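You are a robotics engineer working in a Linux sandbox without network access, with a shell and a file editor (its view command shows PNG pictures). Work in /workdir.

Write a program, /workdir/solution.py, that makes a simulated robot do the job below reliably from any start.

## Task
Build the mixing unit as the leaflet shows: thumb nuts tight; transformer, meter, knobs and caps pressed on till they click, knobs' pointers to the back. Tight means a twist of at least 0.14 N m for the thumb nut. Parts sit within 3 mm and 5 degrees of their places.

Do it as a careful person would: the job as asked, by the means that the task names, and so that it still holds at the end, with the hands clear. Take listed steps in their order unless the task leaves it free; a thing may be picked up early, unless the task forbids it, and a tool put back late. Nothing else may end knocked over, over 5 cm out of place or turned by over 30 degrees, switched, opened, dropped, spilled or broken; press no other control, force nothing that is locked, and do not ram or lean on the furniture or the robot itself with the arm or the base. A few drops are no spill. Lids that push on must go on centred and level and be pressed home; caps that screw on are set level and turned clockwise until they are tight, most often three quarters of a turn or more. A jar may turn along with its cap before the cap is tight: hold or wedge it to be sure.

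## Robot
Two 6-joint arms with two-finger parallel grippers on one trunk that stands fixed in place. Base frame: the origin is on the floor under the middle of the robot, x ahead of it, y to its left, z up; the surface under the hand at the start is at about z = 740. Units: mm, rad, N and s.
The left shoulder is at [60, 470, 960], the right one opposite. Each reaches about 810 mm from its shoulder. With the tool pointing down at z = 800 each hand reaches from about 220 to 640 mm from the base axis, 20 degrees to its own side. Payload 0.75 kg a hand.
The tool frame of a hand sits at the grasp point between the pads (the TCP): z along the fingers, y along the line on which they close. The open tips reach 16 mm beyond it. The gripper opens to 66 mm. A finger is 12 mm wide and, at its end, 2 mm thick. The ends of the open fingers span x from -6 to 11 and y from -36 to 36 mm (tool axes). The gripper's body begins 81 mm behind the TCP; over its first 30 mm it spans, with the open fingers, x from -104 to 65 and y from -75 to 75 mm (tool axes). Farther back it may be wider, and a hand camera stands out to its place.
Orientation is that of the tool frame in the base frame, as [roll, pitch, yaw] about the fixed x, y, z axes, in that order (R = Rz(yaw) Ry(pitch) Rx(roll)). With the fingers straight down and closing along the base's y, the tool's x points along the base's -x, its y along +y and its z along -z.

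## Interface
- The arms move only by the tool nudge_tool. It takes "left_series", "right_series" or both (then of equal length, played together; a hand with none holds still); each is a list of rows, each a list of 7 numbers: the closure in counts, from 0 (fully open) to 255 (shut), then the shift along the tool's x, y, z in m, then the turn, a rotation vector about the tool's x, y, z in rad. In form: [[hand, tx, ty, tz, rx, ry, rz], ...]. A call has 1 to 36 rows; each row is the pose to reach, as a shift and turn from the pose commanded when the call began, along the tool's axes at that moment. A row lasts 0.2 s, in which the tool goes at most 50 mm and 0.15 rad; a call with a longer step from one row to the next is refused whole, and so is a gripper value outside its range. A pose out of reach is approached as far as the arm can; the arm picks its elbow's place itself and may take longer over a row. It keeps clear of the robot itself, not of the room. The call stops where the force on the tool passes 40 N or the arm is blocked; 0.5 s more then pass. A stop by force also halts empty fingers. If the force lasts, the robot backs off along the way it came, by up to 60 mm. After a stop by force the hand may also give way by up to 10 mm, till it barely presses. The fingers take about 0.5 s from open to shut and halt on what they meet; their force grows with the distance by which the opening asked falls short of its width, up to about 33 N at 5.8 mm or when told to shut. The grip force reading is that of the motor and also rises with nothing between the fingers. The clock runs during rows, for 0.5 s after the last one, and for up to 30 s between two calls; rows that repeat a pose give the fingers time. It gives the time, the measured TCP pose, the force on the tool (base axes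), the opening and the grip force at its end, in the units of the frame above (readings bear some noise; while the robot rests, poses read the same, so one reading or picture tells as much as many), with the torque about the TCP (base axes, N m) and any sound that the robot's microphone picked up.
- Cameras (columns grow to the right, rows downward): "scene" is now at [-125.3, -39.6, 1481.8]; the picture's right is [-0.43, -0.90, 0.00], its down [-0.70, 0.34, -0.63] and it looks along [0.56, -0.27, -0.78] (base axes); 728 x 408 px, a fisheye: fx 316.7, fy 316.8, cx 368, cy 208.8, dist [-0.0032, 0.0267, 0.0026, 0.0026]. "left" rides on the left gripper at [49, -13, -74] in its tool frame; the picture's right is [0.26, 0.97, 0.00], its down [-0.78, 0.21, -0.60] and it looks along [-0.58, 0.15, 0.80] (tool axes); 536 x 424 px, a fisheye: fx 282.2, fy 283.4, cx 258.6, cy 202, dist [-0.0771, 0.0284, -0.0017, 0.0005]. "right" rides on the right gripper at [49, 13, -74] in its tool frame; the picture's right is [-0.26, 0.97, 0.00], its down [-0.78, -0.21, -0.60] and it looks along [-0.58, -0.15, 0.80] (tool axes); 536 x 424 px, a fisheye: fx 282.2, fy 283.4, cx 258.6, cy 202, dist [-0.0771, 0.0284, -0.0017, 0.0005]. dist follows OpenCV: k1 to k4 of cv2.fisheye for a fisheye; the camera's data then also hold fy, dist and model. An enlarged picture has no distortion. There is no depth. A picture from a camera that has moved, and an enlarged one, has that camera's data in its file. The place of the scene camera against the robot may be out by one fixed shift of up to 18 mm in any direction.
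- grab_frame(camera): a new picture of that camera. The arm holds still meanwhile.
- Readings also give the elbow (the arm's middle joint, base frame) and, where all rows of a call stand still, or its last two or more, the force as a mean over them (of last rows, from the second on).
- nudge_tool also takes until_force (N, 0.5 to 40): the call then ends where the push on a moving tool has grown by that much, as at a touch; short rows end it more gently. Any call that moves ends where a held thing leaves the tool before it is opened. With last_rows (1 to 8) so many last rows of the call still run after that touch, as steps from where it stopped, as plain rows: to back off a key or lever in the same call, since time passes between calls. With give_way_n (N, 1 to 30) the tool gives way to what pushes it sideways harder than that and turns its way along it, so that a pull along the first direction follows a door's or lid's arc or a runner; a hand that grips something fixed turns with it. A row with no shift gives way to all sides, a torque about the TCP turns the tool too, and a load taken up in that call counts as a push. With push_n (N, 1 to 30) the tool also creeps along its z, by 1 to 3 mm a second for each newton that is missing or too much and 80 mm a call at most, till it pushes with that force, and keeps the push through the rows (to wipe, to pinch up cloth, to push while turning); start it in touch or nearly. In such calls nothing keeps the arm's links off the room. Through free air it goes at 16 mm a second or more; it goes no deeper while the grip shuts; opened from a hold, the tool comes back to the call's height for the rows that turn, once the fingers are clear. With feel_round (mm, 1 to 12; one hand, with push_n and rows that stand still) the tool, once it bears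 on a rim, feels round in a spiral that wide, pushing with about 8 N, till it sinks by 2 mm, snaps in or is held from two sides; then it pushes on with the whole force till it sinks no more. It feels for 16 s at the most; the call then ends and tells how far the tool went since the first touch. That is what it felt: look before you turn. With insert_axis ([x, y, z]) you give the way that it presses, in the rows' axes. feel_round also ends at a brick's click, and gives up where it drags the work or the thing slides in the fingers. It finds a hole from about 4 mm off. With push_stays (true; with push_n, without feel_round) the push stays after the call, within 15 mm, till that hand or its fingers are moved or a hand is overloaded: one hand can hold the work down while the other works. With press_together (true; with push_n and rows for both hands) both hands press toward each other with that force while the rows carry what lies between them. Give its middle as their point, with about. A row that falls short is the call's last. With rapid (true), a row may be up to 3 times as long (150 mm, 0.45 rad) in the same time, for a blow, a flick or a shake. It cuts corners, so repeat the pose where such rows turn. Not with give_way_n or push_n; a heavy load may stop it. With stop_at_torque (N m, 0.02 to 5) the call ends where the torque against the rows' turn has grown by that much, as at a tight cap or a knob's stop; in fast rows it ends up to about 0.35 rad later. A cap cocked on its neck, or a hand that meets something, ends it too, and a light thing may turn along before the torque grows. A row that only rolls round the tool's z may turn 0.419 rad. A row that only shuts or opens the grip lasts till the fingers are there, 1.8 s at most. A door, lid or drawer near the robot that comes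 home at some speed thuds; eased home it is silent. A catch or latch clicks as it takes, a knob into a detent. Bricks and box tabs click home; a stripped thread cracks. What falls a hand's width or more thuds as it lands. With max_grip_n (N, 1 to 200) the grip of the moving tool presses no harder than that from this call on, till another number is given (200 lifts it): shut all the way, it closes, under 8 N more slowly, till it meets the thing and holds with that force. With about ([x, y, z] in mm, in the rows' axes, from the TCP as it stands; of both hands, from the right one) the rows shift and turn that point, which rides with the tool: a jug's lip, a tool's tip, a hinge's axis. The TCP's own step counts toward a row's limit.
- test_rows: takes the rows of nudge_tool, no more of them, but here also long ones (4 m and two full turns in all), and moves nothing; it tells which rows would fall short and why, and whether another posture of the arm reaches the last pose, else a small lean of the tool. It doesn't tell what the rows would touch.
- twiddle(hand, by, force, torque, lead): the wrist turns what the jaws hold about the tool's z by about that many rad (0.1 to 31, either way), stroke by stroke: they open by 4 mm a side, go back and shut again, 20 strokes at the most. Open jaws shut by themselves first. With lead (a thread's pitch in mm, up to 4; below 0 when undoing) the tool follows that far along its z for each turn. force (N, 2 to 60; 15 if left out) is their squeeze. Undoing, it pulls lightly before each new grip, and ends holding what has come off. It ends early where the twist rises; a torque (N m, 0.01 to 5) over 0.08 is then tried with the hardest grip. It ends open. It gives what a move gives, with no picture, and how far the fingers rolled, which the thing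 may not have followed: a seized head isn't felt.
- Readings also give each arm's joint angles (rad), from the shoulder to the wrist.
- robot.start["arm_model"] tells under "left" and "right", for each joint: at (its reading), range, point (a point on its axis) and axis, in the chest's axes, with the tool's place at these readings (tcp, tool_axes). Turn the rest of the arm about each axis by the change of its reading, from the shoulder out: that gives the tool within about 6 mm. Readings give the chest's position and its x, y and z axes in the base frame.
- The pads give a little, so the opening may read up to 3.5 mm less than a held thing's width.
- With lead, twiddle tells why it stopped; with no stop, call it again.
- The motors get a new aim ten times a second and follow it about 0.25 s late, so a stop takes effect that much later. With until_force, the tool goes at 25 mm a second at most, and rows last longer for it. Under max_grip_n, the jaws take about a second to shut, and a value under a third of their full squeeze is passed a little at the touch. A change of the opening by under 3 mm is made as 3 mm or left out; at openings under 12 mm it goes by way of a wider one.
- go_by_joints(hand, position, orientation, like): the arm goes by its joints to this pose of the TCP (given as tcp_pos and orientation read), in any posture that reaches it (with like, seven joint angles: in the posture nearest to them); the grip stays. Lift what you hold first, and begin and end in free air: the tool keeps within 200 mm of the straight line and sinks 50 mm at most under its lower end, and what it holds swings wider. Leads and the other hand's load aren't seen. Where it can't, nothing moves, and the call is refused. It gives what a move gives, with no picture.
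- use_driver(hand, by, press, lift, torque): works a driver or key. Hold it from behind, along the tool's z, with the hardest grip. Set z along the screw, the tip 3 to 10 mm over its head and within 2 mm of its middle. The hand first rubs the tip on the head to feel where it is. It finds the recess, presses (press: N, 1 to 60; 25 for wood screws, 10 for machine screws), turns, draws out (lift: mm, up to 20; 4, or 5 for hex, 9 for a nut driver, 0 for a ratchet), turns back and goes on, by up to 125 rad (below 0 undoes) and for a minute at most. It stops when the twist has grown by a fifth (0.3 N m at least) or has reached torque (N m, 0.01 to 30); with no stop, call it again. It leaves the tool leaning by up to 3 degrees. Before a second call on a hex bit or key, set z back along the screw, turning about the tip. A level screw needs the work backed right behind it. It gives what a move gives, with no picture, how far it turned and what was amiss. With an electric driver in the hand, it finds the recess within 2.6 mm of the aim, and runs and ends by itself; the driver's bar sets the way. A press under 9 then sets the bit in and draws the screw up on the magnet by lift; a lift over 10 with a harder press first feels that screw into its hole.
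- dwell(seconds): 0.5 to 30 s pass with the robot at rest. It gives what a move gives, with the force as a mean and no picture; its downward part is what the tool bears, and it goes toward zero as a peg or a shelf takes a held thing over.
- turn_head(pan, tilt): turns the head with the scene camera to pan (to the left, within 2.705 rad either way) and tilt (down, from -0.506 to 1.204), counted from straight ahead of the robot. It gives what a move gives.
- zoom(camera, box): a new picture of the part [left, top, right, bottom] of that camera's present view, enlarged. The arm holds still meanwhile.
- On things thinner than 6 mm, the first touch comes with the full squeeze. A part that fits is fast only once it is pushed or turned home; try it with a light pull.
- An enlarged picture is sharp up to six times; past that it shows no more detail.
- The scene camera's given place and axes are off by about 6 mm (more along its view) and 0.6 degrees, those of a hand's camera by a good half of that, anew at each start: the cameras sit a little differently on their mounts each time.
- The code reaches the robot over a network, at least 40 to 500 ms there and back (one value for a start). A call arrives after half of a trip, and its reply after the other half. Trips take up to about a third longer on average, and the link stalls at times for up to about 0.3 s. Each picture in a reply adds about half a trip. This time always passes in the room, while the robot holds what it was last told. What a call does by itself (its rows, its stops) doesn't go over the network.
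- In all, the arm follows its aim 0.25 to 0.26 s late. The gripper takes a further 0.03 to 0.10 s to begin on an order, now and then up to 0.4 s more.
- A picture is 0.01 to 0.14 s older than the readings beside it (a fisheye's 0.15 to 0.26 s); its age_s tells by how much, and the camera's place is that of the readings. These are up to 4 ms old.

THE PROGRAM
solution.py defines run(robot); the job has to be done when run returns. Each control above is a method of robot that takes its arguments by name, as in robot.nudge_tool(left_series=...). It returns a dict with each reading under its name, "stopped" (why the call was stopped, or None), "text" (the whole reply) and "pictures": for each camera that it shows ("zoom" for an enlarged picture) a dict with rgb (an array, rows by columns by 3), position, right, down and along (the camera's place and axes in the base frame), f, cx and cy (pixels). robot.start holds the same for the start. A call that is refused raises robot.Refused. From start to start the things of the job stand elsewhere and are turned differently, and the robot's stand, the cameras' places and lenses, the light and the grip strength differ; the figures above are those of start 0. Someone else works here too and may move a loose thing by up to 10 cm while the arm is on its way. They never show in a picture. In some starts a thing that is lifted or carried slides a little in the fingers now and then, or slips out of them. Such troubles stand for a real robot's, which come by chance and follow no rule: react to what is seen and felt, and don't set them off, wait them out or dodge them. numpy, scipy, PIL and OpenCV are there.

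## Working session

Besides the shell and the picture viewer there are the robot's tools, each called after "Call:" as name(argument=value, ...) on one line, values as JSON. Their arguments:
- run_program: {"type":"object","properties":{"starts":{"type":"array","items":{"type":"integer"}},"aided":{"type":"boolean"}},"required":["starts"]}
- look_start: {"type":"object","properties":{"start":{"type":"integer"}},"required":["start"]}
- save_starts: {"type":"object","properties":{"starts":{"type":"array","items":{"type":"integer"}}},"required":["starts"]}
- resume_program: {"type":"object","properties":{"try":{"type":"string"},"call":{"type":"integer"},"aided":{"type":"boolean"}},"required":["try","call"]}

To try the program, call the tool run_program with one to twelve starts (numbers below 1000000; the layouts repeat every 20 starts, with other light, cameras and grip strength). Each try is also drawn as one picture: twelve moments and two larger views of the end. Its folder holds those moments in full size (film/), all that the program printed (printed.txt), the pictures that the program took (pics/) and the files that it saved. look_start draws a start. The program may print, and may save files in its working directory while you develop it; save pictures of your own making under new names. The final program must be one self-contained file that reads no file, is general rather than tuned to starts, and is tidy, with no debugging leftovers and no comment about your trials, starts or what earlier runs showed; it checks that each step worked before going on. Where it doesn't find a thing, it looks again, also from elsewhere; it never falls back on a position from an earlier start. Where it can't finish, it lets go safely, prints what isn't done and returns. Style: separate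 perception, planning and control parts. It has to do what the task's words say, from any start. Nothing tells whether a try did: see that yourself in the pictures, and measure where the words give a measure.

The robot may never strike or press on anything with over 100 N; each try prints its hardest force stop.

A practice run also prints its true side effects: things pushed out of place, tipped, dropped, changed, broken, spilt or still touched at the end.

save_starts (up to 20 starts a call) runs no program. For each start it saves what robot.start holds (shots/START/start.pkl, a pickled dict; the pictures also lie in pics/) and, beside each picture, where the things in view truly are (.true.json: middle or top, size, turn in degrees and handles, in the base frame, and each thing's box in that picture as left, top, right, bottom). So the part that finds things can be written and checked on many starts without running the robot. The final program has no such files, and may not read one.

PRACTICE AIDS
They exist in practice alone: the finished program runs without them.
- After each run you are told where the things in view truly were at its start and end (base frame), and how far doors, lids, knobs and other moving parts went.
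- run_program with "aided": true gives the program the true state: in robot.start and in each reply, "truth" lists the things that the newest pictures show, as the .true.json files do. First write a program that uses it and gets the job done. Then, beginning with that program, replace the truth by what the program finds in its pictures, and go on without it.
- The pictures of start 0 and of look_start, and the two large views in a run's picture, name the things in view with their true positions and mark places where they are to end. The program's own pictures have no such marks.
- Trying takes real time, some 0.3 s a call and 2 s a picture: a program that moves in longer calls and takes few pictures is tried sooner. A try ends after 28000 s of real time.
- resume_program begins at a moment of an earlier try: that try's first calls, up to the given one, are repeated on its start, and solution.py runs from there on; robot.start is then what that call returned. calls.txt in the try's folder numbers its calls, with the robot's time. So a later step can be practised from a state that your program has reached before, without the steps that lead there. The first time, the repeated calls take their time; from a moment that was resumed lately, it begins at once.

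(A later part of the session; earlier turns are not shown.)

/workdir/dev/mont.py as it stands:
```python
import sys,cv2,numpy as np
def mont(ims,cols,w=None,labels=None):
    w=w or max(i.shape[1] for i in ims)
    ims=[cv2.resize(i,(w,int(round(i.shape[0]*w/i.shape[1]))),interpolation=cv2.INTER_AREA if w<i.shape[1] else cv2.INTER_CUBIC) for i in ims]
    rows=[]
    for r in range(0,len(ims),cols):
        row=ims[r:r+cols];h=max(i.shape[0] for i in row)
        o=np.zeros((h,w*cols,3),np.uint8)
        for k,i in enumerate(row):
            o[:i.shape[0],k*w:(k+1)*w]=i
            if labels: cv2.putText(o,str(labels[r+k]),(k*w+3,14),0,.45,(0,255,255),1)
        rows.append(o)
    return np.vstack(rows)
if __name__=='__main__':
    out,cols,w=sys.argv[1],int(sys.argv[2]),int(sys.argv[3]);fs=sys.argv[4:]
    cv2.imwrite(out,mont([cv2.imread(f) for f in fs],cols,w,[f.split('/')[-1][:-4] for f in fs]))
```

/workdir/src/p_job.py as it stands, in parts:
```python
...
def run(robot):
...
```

Call:
run_program(starts=[2001,2004,3007,3009,165,175,166,162,180,172], aided=true)

```text
start 2001: the program ran to its end; ended at 3525 s after 1595 calls; force stops 1, the hardest at 40 N; side effects: none; picture: runs/037_start2001/film.png
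truly, at the start (base frame, mm): circuit board middle [534.0, 57.0, 771.0], turned -90.0 degrees; mixing unit panel middle [529.0, -548.0, 766.0], turned -90.0 degrees; copper transformer middle [443.0, 221.0, 751.0], turned 2.0 degrees; level meter middle [358.0, 116.0, 760.0], turned 151.0 degrees; gain knob middle [292.0, -702.0, 748.0], turned -14.0 degrees; fader cap middle [373.0, -670.0, 755.0], turned 38.0 degrees; thumb nut middle [389.0, 204.0, 750.0], turned -175.0 degrees; gain knob middle [273.0, -499.0, 750.0], turned -97.0 degrees; fader cap middle [346.0, -622.0, 755.0], turned -11.0 degrees; thumb nut middle [395.0, 23.0, 754.0], turned 8.0 degrees; gain knob middle [332.0, -469.0, 756.0], turned -132.0 degrees; fader cap middle [387.0, -439.0, 755.0], turned 117.0 degrees; thumb nut middle [296.0, 85.0, 754.0], turned -162.0 degrees; gain knob middle [301.0, -657.0, 756.0], turned 135.0 degrees; fader cap middle [410.0, -487.0, 755.0], turned -146.0 degrees; thumb nut middle [317.0, -38.0, 754.0], turned 67.0 degrees
truly, at the end (base frame, mm): circuit board middle [442.0, -245.0, 783.0], turned -88.0 degrees; mixing unit panel middle [443.0, -244.0, 809.0], turned -88.0 degrees; level meter middle [472.0, -317.0, 779.0], turned -88.0 degrees; gain knob middle [461.0, -164.0, 804.0], turned -88.0 degrees; fader cap middle [393.0, -166.0, 803.0], turned 93.0 degrees; thumb nut middle [389.0, 204.0, 750.0], turned -175.0 degrees; gain knob middle [462.0, -200.0, 804.0], turned -88.0 degrees; fader cap middle [410.0, -202.0, 803.0], turned 93.0 degrees; thumb nut middle [395.0, 23.0, 754.0], turned 8.0 degrees; gain knob middle [463.0, -236.0, 804.0], turned -88.0 degrees; fader cap middle [435.0, -185.0, 802.0], turned -116.0 degrees; thumb nut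 middle [296.0, 85.0, 754.0], turned -162.0 degrees; gain knob middle [465.0, -272.0, 804.0], turned -88.0 degrees; fader cap middle [397.0, -313.0, 820.0], turned -88.0 degrees; thumb nut middle [515.0, -124.0, 801.0], turned 54.0 degrees; master knob middle [404.0, -320.0, 804.0], turned -88.0 degrees
truly, parts that move: teal mailer front wall turns from 90 (shut) to 0 (open) degrees: 0 at the start, 0 to 0 on the way, 0 at the end
Trouble: the board is not where it was.
Trouble: no transformer is to be seen.
Trouble: the thumb nut has slipped out of the fingers.
Trouble: the master knob has slipped out of the fingers.
Trouble: the red gain knob has slipped out of the fingers.
Trouble: the yellow gain knob has slipped out of the fingers.
Trouble: the green gain knob has slipped out of the fingers.
Trouble: the blue gain knob has slipped out of the fingers.
Trouble: the red fader cap has slipped out of the fingers.
Trouble: the yellow fader cap has slipped out of the fingers.
Trouble: the green fader cap has slipped out of the fingers.
Trouble: the green fader cap is out of reach.
Trouble: the green fader cap is out of reach.
Trouble: the green fader cap is out of reach.
Trouble: the blue fader cap has slipped out of the fingers.
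Trouble: no blue fader cap is to be seen.
Trouble: no blue fader cap is to be seen.
Trouble: no blue fader cap is to be seen.

start 2004: the program ran to its end; ended at 2214 s after 1408 calls; force stops 1, the hardest at 40 N; side effects: none; picture: runs/037_start2004/film.png
truly, at the start (base frame, mm): circuit board middle [534.0, 57.0, 771.0], turned -90.0 degrees; mixing unit panel middle [529.0, -548.0, 766.0], turned -90.0 degrees; copper transformer middle [270.0, 151.0, 751.0], turned -92.0 degrees; level meter middle [366.0, 105.0, 760.0], turned 146.0 degrees; gain knob middle [389.0, -488.0, 756.0], turned 165.0 degrees; fader cap middle [330.0, -649.0, 755.0], turned -131.0 degrees; thumb nut middle [330.0, 59.0, 754.0], turned -138.0 degrees; gain knob middle [297.0, -440.0, 756.0], turned -124.0 degrees; fader cap middle [408.0, -582.0, 755.0], turned -73.0 degrees; thumb nut middle [454.0, 186.0, 754.0], turned 95.0 degrees; gain knob middle [389.0, -676.0, 756.0], turned 4.0 degrees; fader cap middle [337.0, -517.0, 755.0], turned 12.0 degrees; thumb nut middle [335.0, 181.0, 754.0], turned 110.0 degrees; gain knob middle [404.0, -638.0, 756.0], turned -17.0 degrees; fader cap middle [297.0, -493.0, 755.0], turned -61.0 degrees; thumb nut middle [300.0, -30.0, 754.0], turned 0.0 degrees
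truly, at the end (base frame, mm): circuit board middle [442.0, -247.0, 783.0], turned -90.0 degrees; mixing unit panel middle [443.0, -247.0, 809.0], turned -90.0 degrees; level meter middle [471.0, -321.0, 779.0], turned -89.0 degrees; gain knob middle [463.0, -167.0, 804.0], turned -90.0 degrees; fader cap middle [395.0, -167.0, 803.0], turned 90.0 degrees; thumb nut middle [330.0, 59.0, 754.0], turned -138.0 degrees; gain knob middle [464.0, -203.0, 804.0], turned -91.0 degrees; fader cap middle [412.0, -203.0, 803.0], turned 91.0 degrees; thumb nut middle [454.0, 186.0, 754.0], turned 95.0 degrees; gain knob middle [464.0, -239.0, 804.0], turned -90.0 degrees; fader cap middle [390.0, -240.0, 803.0], turned 92.0 degrees; thumb nut middle [335.0, 181.0, 754.0], turned 110.0 degrees; gain knob middle [464.0, -275.0, 804.0], turned -90.0 degrees; fader cap middle [406.0, -275.0, 803.0], turned -89.0 degrees; thumb nut middle [518.0, -129.0, 801.0], turned -64.0 degrees; master knob middle [403.0, -321.0, 804.0], turned -90.0 degrees
truly, parts that move: teal mailer front wall turns from 90 (shut) to 0 (open) degrees: 0 at the start, 0 to 0 on the way, 0 at the end
Trouble: the thumb nut has slipped out of the fingers.
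Trouble: the master knob has slipped out of the fingers.
Trouble: the red gain knob has slipped out of the fingers.
Trouble: the yellow gain knob has slipped out of the fingers.
Trouble: the green gain knob has slipped out of the fingers.
Trouble: the blue gain knob has slipped out of the fingers.
Trouble: the red fader cap has slipped out of the fingers.
Trouble: the yellow fader cap has slipped out of the fingers.
Trouble: the yellow fader cap is not where it was.
Trouble: the green fader cap has slipped out of the fingers.
Trouble: the blue fader cap has slipped out of the fingers.

start 3007: the program ran to its end; ended at 482 s after 226 calls; force stops 0; side effects: none; picture: runs/037_start3007/film.png
truly, at the start (base frame, mm): circuit board middle [534.0, 7.0, 771.0], turned -90.0 degrees; mixing unit panel middle [529.0, -598.0, 766.0], turned -90.0 degrees; copper transformer middle [416.0, -15.0, 760.0], turned -111.0 degrees; level meter middle [339.0, 137.0, 760.0], turned -114.0 degrees; gain knob middle [402.0, -620.0, 756.0], turned -38.0 degrees; fader cap middle [295.0, -633.0, 755.0], turned -167.0 degrees; thumb nut middle [292.0, 27.0, 754.0], turned -85.0 degrees; fader cap middle [403.0, -703.0, 755.0], turned -29.0 degrees; thumb nut middle [400.0, 156.0, 746.0], turned -11.0 degrees; gain knob middle [336.0, -642.0, 756.0], turned 145.0 degrees; fader cap middle [301.0, -564.0, 755.0], turned 141.0 degrees; thumb nut middle [406.0, 92.0, 754.0], turned 11.0 degrees; gain knob middle [304.0, -733.0, 756.0], turned 141.0 degrees; fader cap middle [335.0, -512.0, 755.0], turned -120.0 degrees; thumb nut middle [341.0, -411.0, 754.0], turned 171.0 degrees; master knob middle [377.0, -124.0, 756.0], turned 133.0 degrees
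truly, at the end (base frame, mm): circuit board middle [470.0, -298.0, 783.0], turned -90.0 degrees; mixing unit panel middle [529.0, -598.0, 766.0], turned -90.0 degrees; copper transformer middle [416.0, -15.0, 760.0], turned -111.0 degrees; level meter middle [508.0, -269.0, 785.0], turned -136.0 degrees; gain knob middle [402.0, -620.0, 756.0], turned -38.0 degrees; fader cap middle [295.0, -633.0, 755.0], turned -167.0 degrees; thumb nut middle [292.0, 27.0, 754.0], turned -85.0 degrees; fader cap middle [403.0, -703.0, 755.0], turned -29.0 degrees; thumb nut middle [400.0, 156.0, 746.0], turned -11.0 degrees; gain knob middle [336.0, -642.0, 756.0], turned 145.0 degrees; fader cap middle [301.0, -564.0, 755.0], turned 141.0 degrees; thumb nut middle [406.0, 92.0, 754.0], turned 11.0 degrees; gain knob middle [304.0, -733.0, 756.0], turned 141.0 degrees; master knob middle [377.0, -124.0, 756.0], turned 133.0 degrees
truly, parts that move: teal mailer front wall turns from 90 (shut) to 0 (open) degrees: 0 at the start, 0 to 0 on the way, 0 at the end; teal mailer right front ear turns from 90 (shut) to 0 (open) degrees: -0 at the start, -0 to -0 on the way, -0 at the end; teal mailer left front ear turns from 90 (shut) to 0 (open) degrees: -0 at the start, -0 to -0 on the way, -0 at the end
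Trouble: the board has slipped out of the fingers.
Trouble: the meter has slipped out of the fingers.
Trouble: the meter is out of reach.
Trouble: the meter is out of reach.
Trouble: the meter is out of reach.

start 3009: the program ran to its end; ended at 1563 s after 656 calls; force stops 0; side effects: none; picture: runs/037_start3009/film.png
truly, at the start (base frame, mm): circuit board middle [534.0, 57.0, 771.0], turned -90.0 degrees; mixing unit panel middle [529.0, -548.0, 766.0], turned -90.0 degrees; copper transformer middle [432.0, 115.0, 760.0], turned 99.0 degrees; level meter middle [291.0, 208.0, 757.0], turned -108.0 degrees; gain knob middle [317.0, -672.0, 756.0], turned 110.0 degrees; fader cap middle [335.0, -568.0, 755.0], turned 175.0 degrees; thumb nut middle [321.0, 8.0, 754.0], turned -99.0 degrees; gain knob middle [389.0, -433.0, 756.0], turned -98.0 degrees; fader cap middle [352.0, -483.0, 755.0], turned 158.0 degrees; thumb nut middle [396.0, 205.0, 746.0], turned -64.0 degrees; gain knob middle [403.0, -637.0, 756.0], turned -122.0 degrees; fader cap middle [280.0, -528.0, 747.0], turned -3.0 degrees; thumb nut middle [528.0, 225.0, 746.0], turned -95.0 degrees; gain knob middle [399.0, -591.0, 756.0], turned -42.0 degrees; fader cap middle [347.0, -443.0, 755.0], turned -105.0 degrees; thumb nut middle [415.0, 10.0, 754.0], turned 66.0 degrees
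truly, at the end (base frame, mm): circuit board middle [447.0, -248.0, 783.0], turned -91.0 degrees; mixing unit panel middle [448.0, -249.0, 809.0], turned -91.0 degrees; copper transformer middle [506.0, -224.0, 774.0], turned 74.0 degrees; level meter middle [474.0, -323.0, 779.0], turned -91.0 degrees; gain knob middle [317.0, -672.0, 756.0], turned 110.0 degrees; fader cap middle [335.0, -568.0, 755.0], turned 175.0 degrees; thumb nut middle [321.0, 8.0, 754.0], turned -99.0 degrees; gain knob middle [389.0, -433.0, 756.0], turned -98.0 degrees; fader cap middle [352.0, -483.0, 755.0], turned 158.0 degrees; thumb nut middle [396.0, 205.0, 746.0], turned -64.0 degrees; gain knob middle [403.0, -637.0, 756.0], turned -122.0 degrees; fader cap middle [280.0, -528.0, 747.0], turned -3.0 degrees; thumb nut middle [528.0, 225.0, 746.0], turned -95.0 degrees; gain knob middle [399.0, -591.0, 756.0], turned -42.0 degrees; fader cap middle [347.0, -443.0, 755.0], turned -105.0 degrees; thumb nut middle [415.0, 10.0, 754.0], turned 66.0 degrees
truly, parts that move: teal mailer front wall turns from 90 (shut) to 0 (open) degrees: 0 at the start, 0 to 0 on the way, 0 at the end
Trouble: the board has slipped out of the fingers.
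Trouble: the meter is not where it was.
Trouble: the meter is not where it was.
Trouble: the meter has slipped out of the fingers.
Trouble: the transformer has slipped out of the fingers.
Trouble: the hand was stopped on its way.
Trouble: the hand was stopped on its way.
Trouble: the panel has slipped out of the fingers.

start 165: the program ran to its end; ended at 2233 s after 1305 calls; force stops 0; side effects: none; picture: runs/037_start165/film.png
truly, at the start (base frame, mm): circuit board middle [584.0, 107.0, 771.0], turned -90.0 degrees; mixing unit panel middle [579.0, -498.0, 766.0], turned -90.0 degrees; copper transformer middle [385.0, 194.0, 760.0], turned 180.0 degrees; level meter middle [435.0, 218.0, 760.0], turned -9.0 degrees; gain knob middle [446.0, -540.0, 756.0], turned 177.0 degrees; fader cap middle [457.0, -504.0, 755.0], turned -122.0 degrees; thumb nut middle [391.0, 238.0, 754.0], turned 170.0 degrees; gain knob middle [453.0, -400.0, 756.0], turned 80.0 degrees; fader cap middle [401.0, -652.0, 747.0], turned 51.0 degrees; thumb nut middle [380.0, 29.0, 754.0], turned -28.0 degrees; gain knob middle [352.0, -625.0, 756.0], turned -73.0 degrees; fader cap middle [398.0, -438.0, 755.0], turned -86.0 degrees; thumb nut middle [351.0, 233.0, 754.0], turned -6.0 degrees; gain knob middle [343.0, -565.0, 756.0], turned -171.0 degrees; fader cap middle [377.0, -490.0, 755.0], turned -14.0 degrees; thumb nut middle [350.0, 75.0, 754.0], turned -57.0 degrees
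truly, at the end (base frame, mm): circuit board middle [409.0, -239.0, 783.0], turned -86.0 degrees; mixing unit panel middle [410.0, -238.0, 809.0], turned -86.0 degrees; level meter middle [442.0, -311.0, 779.0], turned -86.0 degrees; gain knob middle [425.0, -158.0, 804.0], turned -86.0 degrees; thumb nut middle [324.0, -128.0, 801.0], turned 141.0 degrees; fader cap middle [401.0, -652.0, 747.0], turned 51.0 degrees; thumb nut middle [478.0, -117.0, 801.0], turned -103.0 degrees; gain knob middle [352.0, -625.0, 756.0], turned -73.0 degrees; fader cap middle [398.0, -438.0, 755.0], turned -86.0 degrees; thumb nut middle [494.0, -350.0, 801.0], turned -72.0 degrees; gain knob middle [343.0, -565.0, 756.0], turned -171.0 degrees; fader cap middle [377.0, -490.0, 755.0], turned -14.0 degrees; thumb nut middle [341.0, -361.0, 801.0], turned -106.0 degrees; master knob middle [374.0, -316.0, 804.0], turned -85.0 degrees
truly, parts that move: teal mailer front wall turns from 90 (shut) to 0 (open) degrees: 0 at the start, 0 to 0 on the way, 0 at the end; teal mailer left front ear turns from 90 (shut) to 0 (open) degrees: -0 at the start, -0 to -0 on the way, -0 at the end
Trouble: no yellow gain knob is to be seen.
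Trouble: no yellow gain knob is to be seen.
Trouble: no yellow gain knob is to be seen.
Trouble: no yellow gain knob is to be seen.
Trouble: no yellow gain knob is to be seen.
Trouble: no yellow gain knob is to be seen.
Not done: the yellow gain knob at [22. 44.] and the 7 steps after it.

start 175: the program ran to its end; ended at 2667 s after 1483 calls; force stops 1, the hardest at 49 N; side effects: none; picture: runs/037_start175/film.png
truly, at the start (base frame, mm): circuit board middle [534.0, 157.0, 771.0], turned -90.0 degrees; mixing unit panel middle [529.0, -448.0, 766.0], turned -90.0 degrees; copper transformer middle [408.0, 110.0, 760.0], turned -108.0 degrees; level meter middle [341.0, 338.0, 752.0], turned 75.0 degrees; gain knob middle [397.0, -519.0, 756.0], turned -39.0 degrees; fader cap middle [354.0, -556.0, 755.0], turned -56.0 degrees; thumb nut middle [306.0, 110.0, 754.0], turned 148.0 degrees; gain knob middle [362.0, -333.0, 756.0], turned 29.0 degrees; fader cap middle [369.0, -383.0, 755.0], turned 38.0 degrees; thumb nut middle [383.0, 172.0, 754.0], turned -14.0 degrees; gain knob middle [307.0, -584.0, 756.0], turned -21.0 degrees; fader cap middle [358.0, -513.0, 755.0], turned -81.0 degrees; thumb nut middle [359.0, 280.0, 754.0], turned 99.0 degrees; gain knob middle [414.0, -388.0, 756.0], turned 163.0 degrees; fader cap middle [301.0, -367.0, 755.0], turned 147.0 degrees; thumb nut middle [440.0, 303.0, 750.0], turned -3.0 degrees
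truly, at the end (base frame, mm): circuit board middle [468.0, -139.0, 783.0], turned -86.0 degrees; mixing unit panel middle [469.0, -138.0, 809.0], turned -86.0 degrees; level meter middle [502.0, -210.0, 779.0], turned -86.0 degrees; gain knob middle [485.0, -57.0, 804.0], turned -86.0 degrees; fader cap middle [417.0, -62.0, 803.0], turned -85.0 degrees; thumb nut middle [537.0, -16.0, 801.0], turned 115.0 degrees; gain knob middle [487.0, -93.0, 804.0], turned -85.0 degrees; fader cap middle [435.0, -97.0, 803.0], turned 95.0 degrees; thumb nut middle [401.0, -261.0, 801.0], turned -87.0 degrees; gain knob middle [490.0, -129.0, 804.0], turned -86.0 degrees; fader cap middle [416.0, -135.0, 803.0], turned -84.0 degrees; thumb nut middle [554.0, -249.0, 801.0], turned 14.0 degrees; gain knob middle [492.0, -165.0, 804.0], turned -86.0 degrees; fader cap middle [435.0, -169.0, 803.0], turned 95.0 degrees; thumb nut middle [384.0, -27.0, 801.0], turned -158.0 degrees; master knob middle [434.0, -215.0, 804.0], turned -85.0 degrees
Trouble: the unit did not slide back.

start 166: the program ran to its end; ended at 313 s after 175 calls; force stops 0; side effects: none; picture: runs/037_start166/film.png
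truly, at the start (base frame, mm): circuit board middle [534.0, -43.0, 771.0], turned -90.0 degrees; mixing unit panel middle [529.0, -648.0, 766.0], turned -90.0 degrees; copper transformer middle [296.0, -14.0, 760.0], turned 95.0 degrees; level meter middle [445.0, 99.0, 758.0], turned -153.0 degrees; gain knob middle [270.0, -790.0, 750.0], turned 113.0 degrees; fader cap middle [379.0, -658.0, 755.0], turned -107.0 degrees; thumb nut middle [424.0, -54.0, 754.0], turned 115.0 degrees; gain knob middle [389.0, -533.0, 756.0], turned -98.0 degrees; fader cap middle [404.0, -776.0, 755.0], turned 10.0 degrees; thumb nut middle [510.0, 103.0, 750.0], turned 178.0 degrees; gain knob middle [303.0, -677.0, 756.0], turned 69.0 degrees; fader cap middle [384.0, -727.0, 755.0], turned -124.0 degrees; thumb nut middle [372.0, -57.0, 754.0], turned -65.0 degrees; gain knob middle [340.0, -604.0, 756.0], turned -128.0 degrees; fader cap middle [294.0, -544.0, 755.0], turned 129.0 degrees; thumb nut middle [381.0, 52.0, 754.0], turned 46.0 degrees
truly, at the end (base frame, mm): circuit board middle [470.0, -348.0, 783.0], turned -90.0 degrees; mixing unit panel middle [529.0, -648.0, 766.0], turned -90.0 degrees; copper transformer middle [296.0, -14.0, 760.0], turned 95.0 degrees; level meter middle [445.0, 99.0, 758.0], turned -153.0 degrees; gain knob middle [270.0, -790.0, 750.0], turned 113.0 degrees; fader cap middle [379.0, -658.0, 755.0], turned -107.0 degrees; thumb nut middle [424.0, -54.0, 754.0], turned 115.0 degrees; fader cap middle [404.0, -776.0, 755.0], turned 10.0 degrees; thumb nut middle [510.0, 103.0, 750.0], turned 178.0 degrees; gain knob middle [303.0, -677.0, 756.0], turned 69.0 degrees; fader cap middle [384.0, -727.0, 755.0], turned -124.0 degrees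; thumb nut middle [372.0, -57.0, 754.0], turned -65.0 degrees; gain knob middle [340.0, -604.0, 756.0], turned -128.0 degrees; fader cap middle [294.0, -544.0, 755.0], turned 129.0 degrees; thumb nut middle [381.0, 52.0, 754.0], turned 46.0 degrees; master knob middle [386.0, -176.0, 756.0], turned 62.0 degrees
truly, parts that move: teal mailer front wall turns from 90 (shut) to 0 (open) degrees: 0 at the start, 0 to 0 on the way, 0 at the end; teal mailer left front ear turns from 90 (shut) to 0 (open) degrees: -0 at the start, -0 to -0 on the way, -0 at the end
Trouble: the meter is out of reach.
Trouble: the meter is out of reach.
Trouble: the meter is out of reach.
Trouble: the meter is out of reach.
Trouble: the meter is out of reach.
Trouble: the meter is out of reach.
Not done: the meter at [ 28. -74.] and the 16 steps after it.

start 162: the program ran to its end; ended at 3125 s after 1748 calls; force stops 7, the hardest at 61 N; side effects: none; picture: runs/037_start162/film.png
truly, at the start (base frame, mm): circuit board middle [584.0, 57.0, 771.0], turned -90.0 degrees; mixing unit panel middle [579.0, -548.0, 766.0], turned -90.0 degrees; copper transformer middle [362.0, 188.0, 760.0], turned 95.0 degrees; level meter middle [452.0, 191.0, 760.0], turned 114.0 degrees; gain knob middle [441.0, -554.0, 756.0], turned 96.0 degrees; fader cap middle [322.0, -633.0, 747.0], turned -160.0 degrees; thumb nut middle [373.0, 36.0, 754.0], turned 95.0 degrees; gain knob middle [344.0, -518.0, 756.0], turned -84.0 degrees; fader cap middle [410.0, -662.0, 755.0], turned 123.0 degrees; thumb nut middle [348.0, 114.0, 754.0], turned 90.0 degrees; gain knob middle [460.0, -674.0, 756.0], turned 43.0 degrees; fader cap middle [406.0, -489.0, 755.0],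 turned -76.0 degrees; thumb nut middle [426.0, 79.0, 754.0], turned -131.0 degrees; gain knob middle [399.0, -602.0, 756.0], turned -163.0 degrees; fader cap middle [450.0, -440.0, 755.0], turned -94.0 degrees; thumb nut middle [360.0, -16.0, 754.0], turned -178.0 degrees
truly, at the end (base frame, mm): circuit board middle [442.0, -248.0, 783.0], turned -89.0 degrees; mixing unit panel middle [443.0, -249.0, 809.0], turned -89.0 degrees; level meter middle [471.0, -322.0, 779.0], turned -89.0 degrees; fader cap middle [411.0, -205.0, 803.0], turned 92.0 degrees; thumb nut middle [522.0, -363.0, 801.0], turned 11.0 degrees; fader cap middle [390.0, -241.0, 803.0], turned -88.0 degrees; thumb nut middle [363.0, -132.0, 801.0], turned -170.0 degrees; thumb nut middle [517.0, -129.0, 801.0], turned 153.0 degrees; master knob middle [403.0, -323.0, 804.0], turned -90.0 degrees
truly, parts that move: teal mailer left front ear turns from 90 (shut) to 0 (open) degrees: -0 at the start, -0 to -0 on the way, -0 at the end; teal mailer front wall turns from 90 (shut) to 0 (open) degrees: 0 at the start, 0 to 0 on the way, 0 at the end; teal mailer right front ear turns from 90 (shut) to 0 (open) degrees: -0 at the start, -0 to -0 on the way, -0 at the end
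Trouble: the meter does not lie as it seemed to.
Trouble: the arm was stopped on its way.
Trouble: the red fader cap has not stayed on its seat.
Trouble: the case is not where it was.
Trouble: the unit did not slide back.
Trouble: the unit did not slide back.
Trouble: the unit did not slide back.
Trouble: the unit did not slide back.
Trouble: the unit did not slide back.
Trouble: the unit did not slide back.
Not done: the unit's return to its place and the 0 steps after it.

start 180: the program ran to its end; ended at 2923 s after 1688 calls; force stops 0; side effects: none; picture: runs/037_start180/film.png
truly, at the start (base frame, mm): circuit board middle [534.0, -43.0, 771.0], turned -90.0 degrees; mixing unit panel middle [529.0, -648.0, 766.0], turned -90.0 degrees; copper transformer middle [417.0, -36.0, 760.0], turned 88.0 degrees; level meter middle [297.0, 103.0, 757.0], turned -176.0 degrees; gain knob middle [349.0, -784.0, 756.0], turned -118.0 degrees; fader cap middle [309.0, -694.0, 755.0], turned 131.0 degrees; thumb nut middle [348.0, 78.0, 754.0], turned 77.0 degrees; gain knob middle [350.0, -646.0, 756.0], turned -29.0 degrees; fader cap middle [340.0, -536.0, 755.0], turned -75.0 degrees; thumb nut middle [318.0, -101.0, 754.0], turned -154.0 degrees; gain knob middle [306.0, -810.0, 750.0], turned 0.0 degrees; fader cap middle [416.0, -798.0, 752.0], turned -160.0 degrees; thumb nut middle [405.0, 90.0, 754.0], turned -175.0 degrees; gain knob middle [391.0, -692.0, 756.0], turned 2.0 degrees; fader cap middle [297.0, -589.0, 755.0], turned -91.0 degrees; thumb nut middle [375.0, 37.0, 754.0], turned 69.0 degrees
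truly, at the end (base frame, mm): circuit board middle [463.0, -349.0, 783.0], turned -89.0 degrees; mixing unit panel middle [464.0, -349.0, 809.0], turned -89.0 degrees; level meter middle [492.0, -422.0, 779.0], turned -89.0 degrees; fader cap middle [415.0, -270.0, 803.0], turned -90.0 degrees; thumb nut middle [542.0, -464.0, 801.0], turned -28.0 degrees; fader cap middle [432.0, -306.0, 803.0], turned -89.0 degrees; thumb nut middle [537.0, -230.0, 801.0], turned 165.0 degrees; fader cap middle [410.0, -342.0, 803.0], turned -87.0 degrees; thumb nut middle [383.0, -233.0, 801.0], turned 151.0 degrees; fader cap middle [427.0, -378.0, 803.0], turned 92.0 degrees; thumb nut middle [388.0, -467.0, 801.0], turned 18.0 degrees; master knob middle [424.0, -424.0, 804.0], turned -89.0 degrees
truly, parts that move: teal mailer front wall turns from 90 (shut) to 0 (open) degrees: 0 at the start, 0 to 0 on the way, 0 at the end; teal mailer left front ear turns from 90 (shut) to 0 (open) degrees: -0 at the start, -0 to -0 on the way, -0 at the end
Trouble: the panel is not in the hand as it should be.
Trouble: the blue fader cap does not come to stand within reach.
Trouble: the arm was stopped on its way.
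Trouble: the blue fader cap is not in the hand as it should be.

start 172: the program ran to its end; ended at 2218 s after 1416 calls; force stops 0; side effects: none; picture: runs/037_start172/film.png
truly, at the start (base frame, mm): circuit board middle [534.0, -43.0, 771.0], turned -90.0 degrees; mixing unit panel middle [529.0, -648.0, 766.0], turned -90.0 degrees; copper transformer middle [376.0, -49.0, 760.0], turned -139.0 degrees; level meter middle [445.0, 100.0, 758.0], turned -35.0 degrees; gain knob middle [350.0, -753.0, 756.0], turned -108.0 degrees; fader cap middle [345.0, -636.0, 755.0], turned -98.0 degrees; thumb nut middle [293.0, 7.0, 754.0], turned -152.0 degrees; gain knob middle [338.0, -703.0, 756.0], turned 74.0 degrees; fader cap middle [341.0, -594.0, 755.0], turned 62.0 degrees; thumb nut middle [359.0, 104.0, 750.0], turned 169.0 degrees; gain knob middle [384.0, -568.0, 756.0], turned 93.0 degrees; fader cap middle [402.0, -660.0, 755.0], turned 130.0 degrees; thumb nut middle [429.0, -12.0, 754.0], turned 68.0 degrees; gain knob middle [303.0, -560.0, 756.0], turned -72.0 degrees; fader cap middle [282.0, -659.0, 753.0], turned 79.0 degrees; thumb nut middle [300.0, 49.0, 754.0], turned 6.0 degrees
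truly, at the end (base frame, mm): circuit board middle [467.0, -350.0, 783.0], turned -90.0 degrees; mixing unit panel middle [468.0, -351.0, 809.0], turned -90.0 degrees; level meter middle [495.0, -424.0, 779.0], turned -89.0 degrees; fader cap middle [437.0, -307.0, 803.0], turned 91.0 degrees; fader cap middle [415.0, -343.0, 803.0], turned 91.0 degrees; fader cap middle [431.0, -379.0, 803.0], turned -90.0 degrees; master knob middle [427.0, -425.0, 804.0], turned -90.0 degrees
truly, parts that move: teal mailer front wall turns from 90 (shut) to 0 (open) degrees: 0 at the start, 0 to 0 on the way, 0 at the end; teal mailer left front ear turns from 90 (shut) to 0 (open) degrees: -0 at the start, -0 to -0 on the way, -0 at the end
Trouble: the fingers did not close on the board as they should.
Trouble: the meter does not lie as it seemed to.
```

```bash
cd /workdir; cat dev/t; dev/t 037 | cut -c1-400
```

```text
#!/bin/bash
# t RUN : steps and troubles of each start of a run
for d in /workdir/runs/$1_start*; do echo "== $(basename $d) $(tail -1 $d/out.txt | cut -c1-60) dips $(grep -c ' dip (' $d/out.txt) relays $(grep -c '] relay' $d/out.txt)"; awk '/STEP/{s=$4} /TROUBLE|>> .*(left the tool|thud|crack|leant|force)/{print "  step",s,$0}' $d/out.txt | cut -c1-${W:-170} | head -${N:-14}; grep -v Trouble $d/printed.txt | tail -${P:-4} | cut -c1-200; done
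== 037_start162 [1748 3605s] END 19 dips 22 relays 10
  step 3 [189 459s] TROUBLE the meter does not lie as it seemed to
  step 7 [562 1211s]    >> nudge_tool stopped in row 7 (right hand): the held thing left the tool; the commanded pose is now the measured one
  step 7 [562 1211s] TROUBLE the arm was stopped on its way
  step 15 [1451 2942s]    >> nudge_tool stopped in row 6 (right hand): the force on the tool passed its limit at 40 N (the readings are from after the stop); the commande
  step 15 [1473 2971s] TROUBLE the red fader cap has not stayed on its seat
  step 15 [1508 3038s] TROUBLE the case is not where it was
  step 19 [1657 3267s]    >> nudge_tool stopped in row 6 (right hand): the force on the tool passed its limit at 52 N (the readings are from after the stop); the commande
  step 19 [1661 3273s] TROUBLE the unit did not slide back
  step 19 [1673 3291s]    >> nudge_tool stopped in row 5 (right hand): the force on the tool passed its limit at 56 N (the readings are from after the stop); the commande
  step 19 [1677 3297s] TROUBLE the unit did not slide back
  step 19 [1689 3314s]    >> nudge_tool stopped in row 6 (right hand): the force on the tool passed its limit at 46 N (the readings are from after the stop); the commande
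  step 19 [1693 3320s] TROUBLE the unit did not slide back
  step 19 [1705 3393s]    >> nudge_tool stopped in row 6 (right hand): the force on the tool passed its limit at 54 N (the readings are from after the stop); the commande
  step 19 [1709 3399s] TROUBLE the unit did not slide back
Not done: the unit's return to its place and the 0 steps after it.
== 037_start165 [1305 2671s] END 12 dips 12 relays 4
  step 12 [1147 2461s] TROUBLE no yellow gain knob is to be seen
  step 12 [1179 2504s] TROUBLE no yellow gain knob is to be seen
  step 12 [1209 2545s] TROUBLE no yellow gain knob is to be seen
  step 12 [1239 2585s] TROUBLE no yellow gain knob is to be seen
  step 12 [1269 2621s] TROUBLE no yellow gain knob is to be seen
  step 12 [1298 2661s] TROUBLE no yellow gain knob is to be seen
Not done: the yellow gain knob at [22. 44.] and the 7 steps after it.
== 037_start166 [175 462s] END 3 dips 1 relays 0
  step 3 [143 359s] TROUBLE the meter is out of reach
  step 3 [150 376s] TROUBLE the meter is out of reach
  step 3 [155 389s] TROUBLE the meter is out of reach
  step 3 [160 401s] TROUBLE the meter is out of reach
  step 3 [165 418s] TROUBLE the meter is out of reach
  step 3 [170 441s] TROUBLE the meter is out of reach
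Not done: the meter at [ 28. -74.] and the 16 steps after it.
== 037_start172 [1416 2700s] END 19 dips 19 relays 4
  step 2 [123 327s] TROUBLE the fingers did not close on the board as they should
  step 3 [183 423s] TROUBLE the meter does not lie as it seemed to
== 037_start175 [1483 2947s] END 19 dips 22 relays 6
  step 19 [1459 2887s]    >> nudge_tool stopped in row 7 (right hand): the force on the tool passed its limit at 49 N (the readings are from after the stop); the commande
  step 19 [1463 2892s] TROUBLE the unit did not slide back
== 037_start180 [1688 3213s] END 19 dips 25 relays 15
  step 5 [276 501s] TROUBLE the panel is not in the hand as it should be
  step 5 [277 508s]    >> nudge_tool stopped in row 6 (right hand): the held thing left the tool; the commanded pose is now the measured one
  step 18 [1511 2939s] TROUBLE the blue fader cap does not come to stand within reach
  step 18 [1556 3003s]    >> nudge_tool heard: thud | stopped in row 22 (right hand): the held thing left the tool; the commanded pose is now the measured one
  step 18 [1556 3003s] TROUBLE the arm was stopped on its way
  step 18 [1601 3080s] TROUBLE the blue fader cap is not in the hand as it should be
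== 037_start2001 [1595 3274s] END 19 dips 14 relays 10
  step 2 [115 376s] TROUBLE the board is not where it was
  step 4 [281 703s] TROUBLE no transformer is to be seen
  step 6 [396 873s] TROUBLE the thumb nut has slipped out of the fingers
  step 10 [592 1374s] TROUBLE the master knob has slipped out of the fingers
  step 11 [658 1475s] TROUBLE the red gain knob has slipped out of the fingers
  step 12 [772 1666s] TROUBLE the yellow gain knob has slipped out of the fingers
  step 13 [843 1772s] TROUBLE the green gain knob has slipped out of the fingers
  step 14 [963 1957s] TROUBLE the blue gain knob has slipped out of the fingers
  step 15 [1031 2043s] TROUBLE the red fader cap has slipped out of the fingers
  step 16 [1161 2198s] TROUBLE the yellow fader cap has slipped out of the fingers
  step 17 [1229 2288s] TROUBLE the green fader cap has slipped out of the fingers
  step 17 [1246 2316s] TROUBLE the green fader cap is out of reach
  step 17 [1253 2330s] TROUBLE the green fader cap is out of reach
  step 17 [1258 2341s] TROUBLE the green fader cap is out of reach
== 037_start2004 [1408 2134s] END 19 dips 18 relays 12
  step 6 [390 663s] TROUBLE the thumb nut has slipped out of the fingers
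  step 10 [579 1079s] TROUBLE the master knob has slipped out of the fingers
  step 11 [723 1282s] TROUBLE the red gain knob has slipped out of the fingers
  step 12 [787 1358s] TROUBLE the yellow gain knob has slipped out of the fingers
  step 13 [866 1456s] TROUBLE the green gain knob has slipped out of the fingers
  step 14 [966 1587s] TROUBLE the blue gain knob has slipped out of the fingers
  step 15 [1032 1673s] TROUBLE the red fader cap has slipped out of the fingers
  step 16 [1126 1798s] TROUBLE the yellow fader cap has slipped out of the fingers
  step 16 [1142 1821s] TROUBLE the yellow fader cap is not where it was
  step 17 [1240 1954s] TROUBLE the green fader cap has slipped out of the fingers
  step 18 [1307 2022s] TROUBLE the blue fader cap has slipped out of the fingers
  step 19 [1403 2128s]    >> nudge_tool stopped in row 8 (right hand): the force on the tool passed its limit at 40 N (the readings are from after the stop); the commande
== 037_start3007 [226 604s] END 3 dips 1 relays 1
  step 2 [122 328s] TROUBLE the board has slipped out of the fingers
  step 3 [191 516s] TROUBLE the meter has slipped out of the fingers
  step 3 [209 560s] TROUBLE the meter is out of reach
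  step 3 [216 580s] TROUBLE the meter is out of reach
  step 3 [221 592s] TROUBLE the meter is out of reach
== 037_start3009 [656 1407s] END 5 dips 4 relays 11
  step 2 [131 357s] TROUBLE the board has slipped out of the fingers
  step 3 [179 558s] TROUBLE the meter is not where it was
  step 3 [203 602s] TROUBLE the meter is not where it was
  step 3 [280 707s] TROUBLE the meter has slipped out of the fingers
  step 4 [366 822s] TROUBLE the transformer has slipped out of the fingers
  step 4 [392 867s]    >> nudge_tool stopped in row 7 (right hand): the held thing left the tool; the commanded pose is now the measured one
  step 4 [392 867s] TROUBLE the hand was stopped on its way
  step 5 [595 1225s]    >> nudge_tool stopped in row 6 (right hand): the held thing left the tool; the commanded pose is now the measured one
  step 5 [595 1225s] TROUBLE the hand was stopped on its way
  step 5 [623 1271s] TROUBLE the panel has slipped out of the fingers
```

```bash
cd /workdir && for r in 162 175 2004 2001; do echo == $r; sed -n '/STEP 19/,$p' runs/037_start$r/out.txt | grep "shove\|sight\|>>" | cut -c1-150 | head -9; done; echo; grep -n "case needs [1-9][0-9]\|shove" runs/037_start165/out.txt | cut -c1-150 | head -24; sed -n '/STEP 15/,/TROUBLE/p' runs/037_start162/out.txt | grep -v "settle\|withheld" | cut -c1-190 | tail -16
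```

```text
== 162
[1655 3263s]     sight case [0.76] 904 [-0.52  0.5  -0.52  4.02  1.79 -1.16]
[1657 3267s]    >> nudge_tool stopped in row 6 (right hand): the force on the tool passed its limit at 52 N (the readings are from after the stop); th
[1657 3267s]    shove 3 [-75.6   16.87  -1.33  12.48  22.21   3.77] [0.6, 3.3, 3.0]
[1661 3273s]     sight case [0.36, 0.76] 893 [  3.63 -19.41  -0.54   3.06   1.83  -5.45]
[1671 3288s]     sight case [0.77] 904 [ 1.09  0.85 -0.48  3.89  2.23  0.47]
[1673 3291s]    >> nudge_tool stopped in row 5 (right hand): the force on the tool passed its limit at 56 N (the readings are from after the stop); th
[1673 3291s]    shove 3 [-73.51   0.53  -1.61  -9.09  23.38   1.04] [-5.2, -1.7, 7.8]
[1677 3297s]     sight case [0.76] 898 [ 2.81 -1.03 -0.3   3.75  1.27 -0.09]
[1687 3311s]     sight case [0.75] 904 [ 1.2   0.84 -0.52  3.4   1.79  0.61]
== 175
[1444 2853s]     sight case [0.81] 786 [ 0.45  0.02 -0.75  0.13 -6.42 -3.93]
[1446 2859s]    shove 3 [  2.97 -17.34  -4.1  -16.12   7.52 -23.9 ] [-2.2, -14.9, 0.4]
[1447 2863s]    shove 6 [  3.63 -13.76  -2.58  -6.05   5.79 -27.5 ] [-0.8, -13.3, 0.2]
[1448 2867s]    shove 9 [  6.27 -10.11   0.05   6.09   1.23 -33.06] [0.4, -14.6, -1.5]
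[1449 2870s]    shove 13 [  4.44  -3.29   0.97  15.04  -0.4  -40.75] [0.7, -14.6, -0.9]
[1450 2873s]    shove 18 [ -0.53   5.81   0.89  29.12  17.58 -49.21] [0.6, -14.3, -0.3]
[1454 2877s]     sight case [0.8] 795 [-1.87  2.24 -1.    0.81 -7.35  2.23]
[1457 2883s]     sight case [0.82] 923 [ 0.38 -0.1  -0.94  2.72 -7.02  5.22]
[1459 2887s]    >> nudge_tool stopped in row 7 (right hand): the force on the tool passed its limit at 49 N (the readings are from after the stop); th
== 2004
[1401 2125s]     sight case [0.75] 961 [-1.13  0.02 -0.62  0.21  6.05 -1.25]
[1403 2128s]    >> nudge_tool stopped in row 8 (right hand): the force on the tool passed its limit at 40 N (the readings are from after the stop); th
[1403 2128s]    shove 3 [-24.43   8.98  -1.79  -9.21  26.38   0.07] [-1.8, 2.0, 6.2]
[1407 2131s]     sight case [0.76] 958 [ 2.45 -8.8  -0.8  -0.42  5.81 -1.02]
== 2001
[1588 3260s]     sight case [0.74] 1008 [ 0.07  0.24 -0.57 -1.88  7.9  -4.22]
[1590 3264s]    >> nudge_tool stopped in row 9 (right hand): the force on the tool passed its limit at 40 N (the readings are from after the stop); th
[1590 3264s]    shove 3 [-24.63  14.69  -0.82   1.13  30.72  -2.5 ] [-2.7, 0.1, 7.2]
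[1594 3271s]     sight case [0.41, 0.77] 982 [  2.81 -14.92  -0.51  -1.39   9.1   -0.26]

26:[105 285s] case needs 88 [-1. -0. -0.]
28:[110 298s]    shove 3 [ 10.14  -5.55   1.74  10.22 -13.24 -34.83] [7.3, -0.7, -0.6]
29:[111 300s]    shove 6 [  3.73  -3.7    0.54   4.59  -0.45 -34.32] [8.7, -0.9, 0.2]
30:[112 302s]    shove 9 [ -0.29   0.15   1.39  12.7   12.92 -34.62] [8.1, -0.2, 0.1]
160:[325 596s] case needs 36 [-0. -1. -0.]
162:[332 610s]    shove 3 [ 31.04  29.08 -10.84  30.54 -10.93  17.4 ] [5.0, 7.6, -1.0]
163:[333 618s]    shove 6 [ 17.56  17.05 -11.13  15.88   0.57  10.2 ] [7.5, 3.2, -2.1]
164:[334 622s]    shove 9 [14.99 14.4  -9.09  6.96  2.18  1.99] [3.0, 9.8, -1.9]
165:[335 629s]    shove 13 [  3.24   0.74   2.16 -18.16  21.22  10.05] [-1.0, 15.5, -0.7]
[1429 2909s]     seat 0.74 224 [-0.71  0.64 -0.01] [0.06 0.04 0.15]
[1448 2932s]    dip (0, 0) sunk 1.84 [ -2.2    1.64   8.46 -57.86 -90.66  13.74] [-0.1, 0.0, 2.9]
[1449 2935s]    sunk [  -1.02    3.89    7.88  -53.41 -105.18   22.16]
[1450 2939s]    press 8 [  0.08   3.28   7.51  11.47 -10.91  14.06] [-2.2, -1.1, 9.1] 0
[1451 2942s]    >> nudge_tool stopped in row 6 (right hand): the force on the tool passed its limit at 40 N (the readings are from after the stop); the commanded pose is now the measured one
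[1451 2942s]    press 15 [-1.49  4.18  4.25 10.99 -7.02  9.92] [-2.0, -0.4, 5.1] 0
[1453 2944s]     hold 0.81 [ 0.02 -0.24 -0.11 41.57 14.41 16.72] 14.2
[1457 2949s]     sight case [0.78] 963 [-0.1   0.81 -0.27  6.96 -0.35 -0.62]
[1458 2950s]    mounted red fader cap [0.21, 0.22, 0.24] [ -0.69   0.28   8.04  18.07  -7.33 -64.54] [([397.0, -156.0, 802.0], [794.0, 809.0], 91.0, 0)]
[1462 2955s]     sight case [0.82] 872 [-0.32 -0.51 -0.5   5.38  2.07  1.47]
[1463 2956s]    mounted red fader cap [0.19, 0.26, 0.26] [ 0.86  2.37  9.67 39.21 10.27  1.33] [([397.0, -156.0, 802.0], [794.0, 809.0], 91.0, 0)]
[1467 2962s]     sight case [0.79] 847 [ 0.13 -0.11 -0.12  0.62 -6.16  0.33]
[1468 2963s]    mounted red fader cap [0.37, 0.22, 0.23] [-1.47  2.25 -0.33  6.78 12.94 -2.46] [([397.0, -156.0, 802.0], [794.0, 809.0], 91.0, 0)]
[1472 2970s]     sight case [0.84] 820 [-0.47 -0.04 -1.04  8.79  1.67 -0.47]
[1473 2971s]    mounted red fader cap [0.4, 0.54, 0.41] [-2.25  2.41  1.48  1.65  0.46 19.93] [([397.0, -156.0, 802.0], [794.0, 809.0], 91.0, 0)]
[1473 2971s] TROUBLE the red fader cap has not stayed on its seat
```

```bash
cd /workdir && python3 - <<'E'
import glob,subprocess
def last(r,pat): return sorted(glob.glob(f'/workdir/runs/037_start{r}/pics/*_{pat}.png'),key=lambda f:int(f.split('/')[-1].split('_')[0]))
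fs=[last(165,'scene')[-1]]
n=int(fs[0].split('/')[-1].split('_')[0])
fs=[f'/workdir/runs/037_start165/pics/{n+2}_zoom.png', sorted(glob.glob('/workdir/runs/037_start162/ov/*sight*'))[-2]]
subprocess.run(['python3','dev/mont.py','/tmp/r69.png','2','640',*fs])
E
```

```text
(no output)
```

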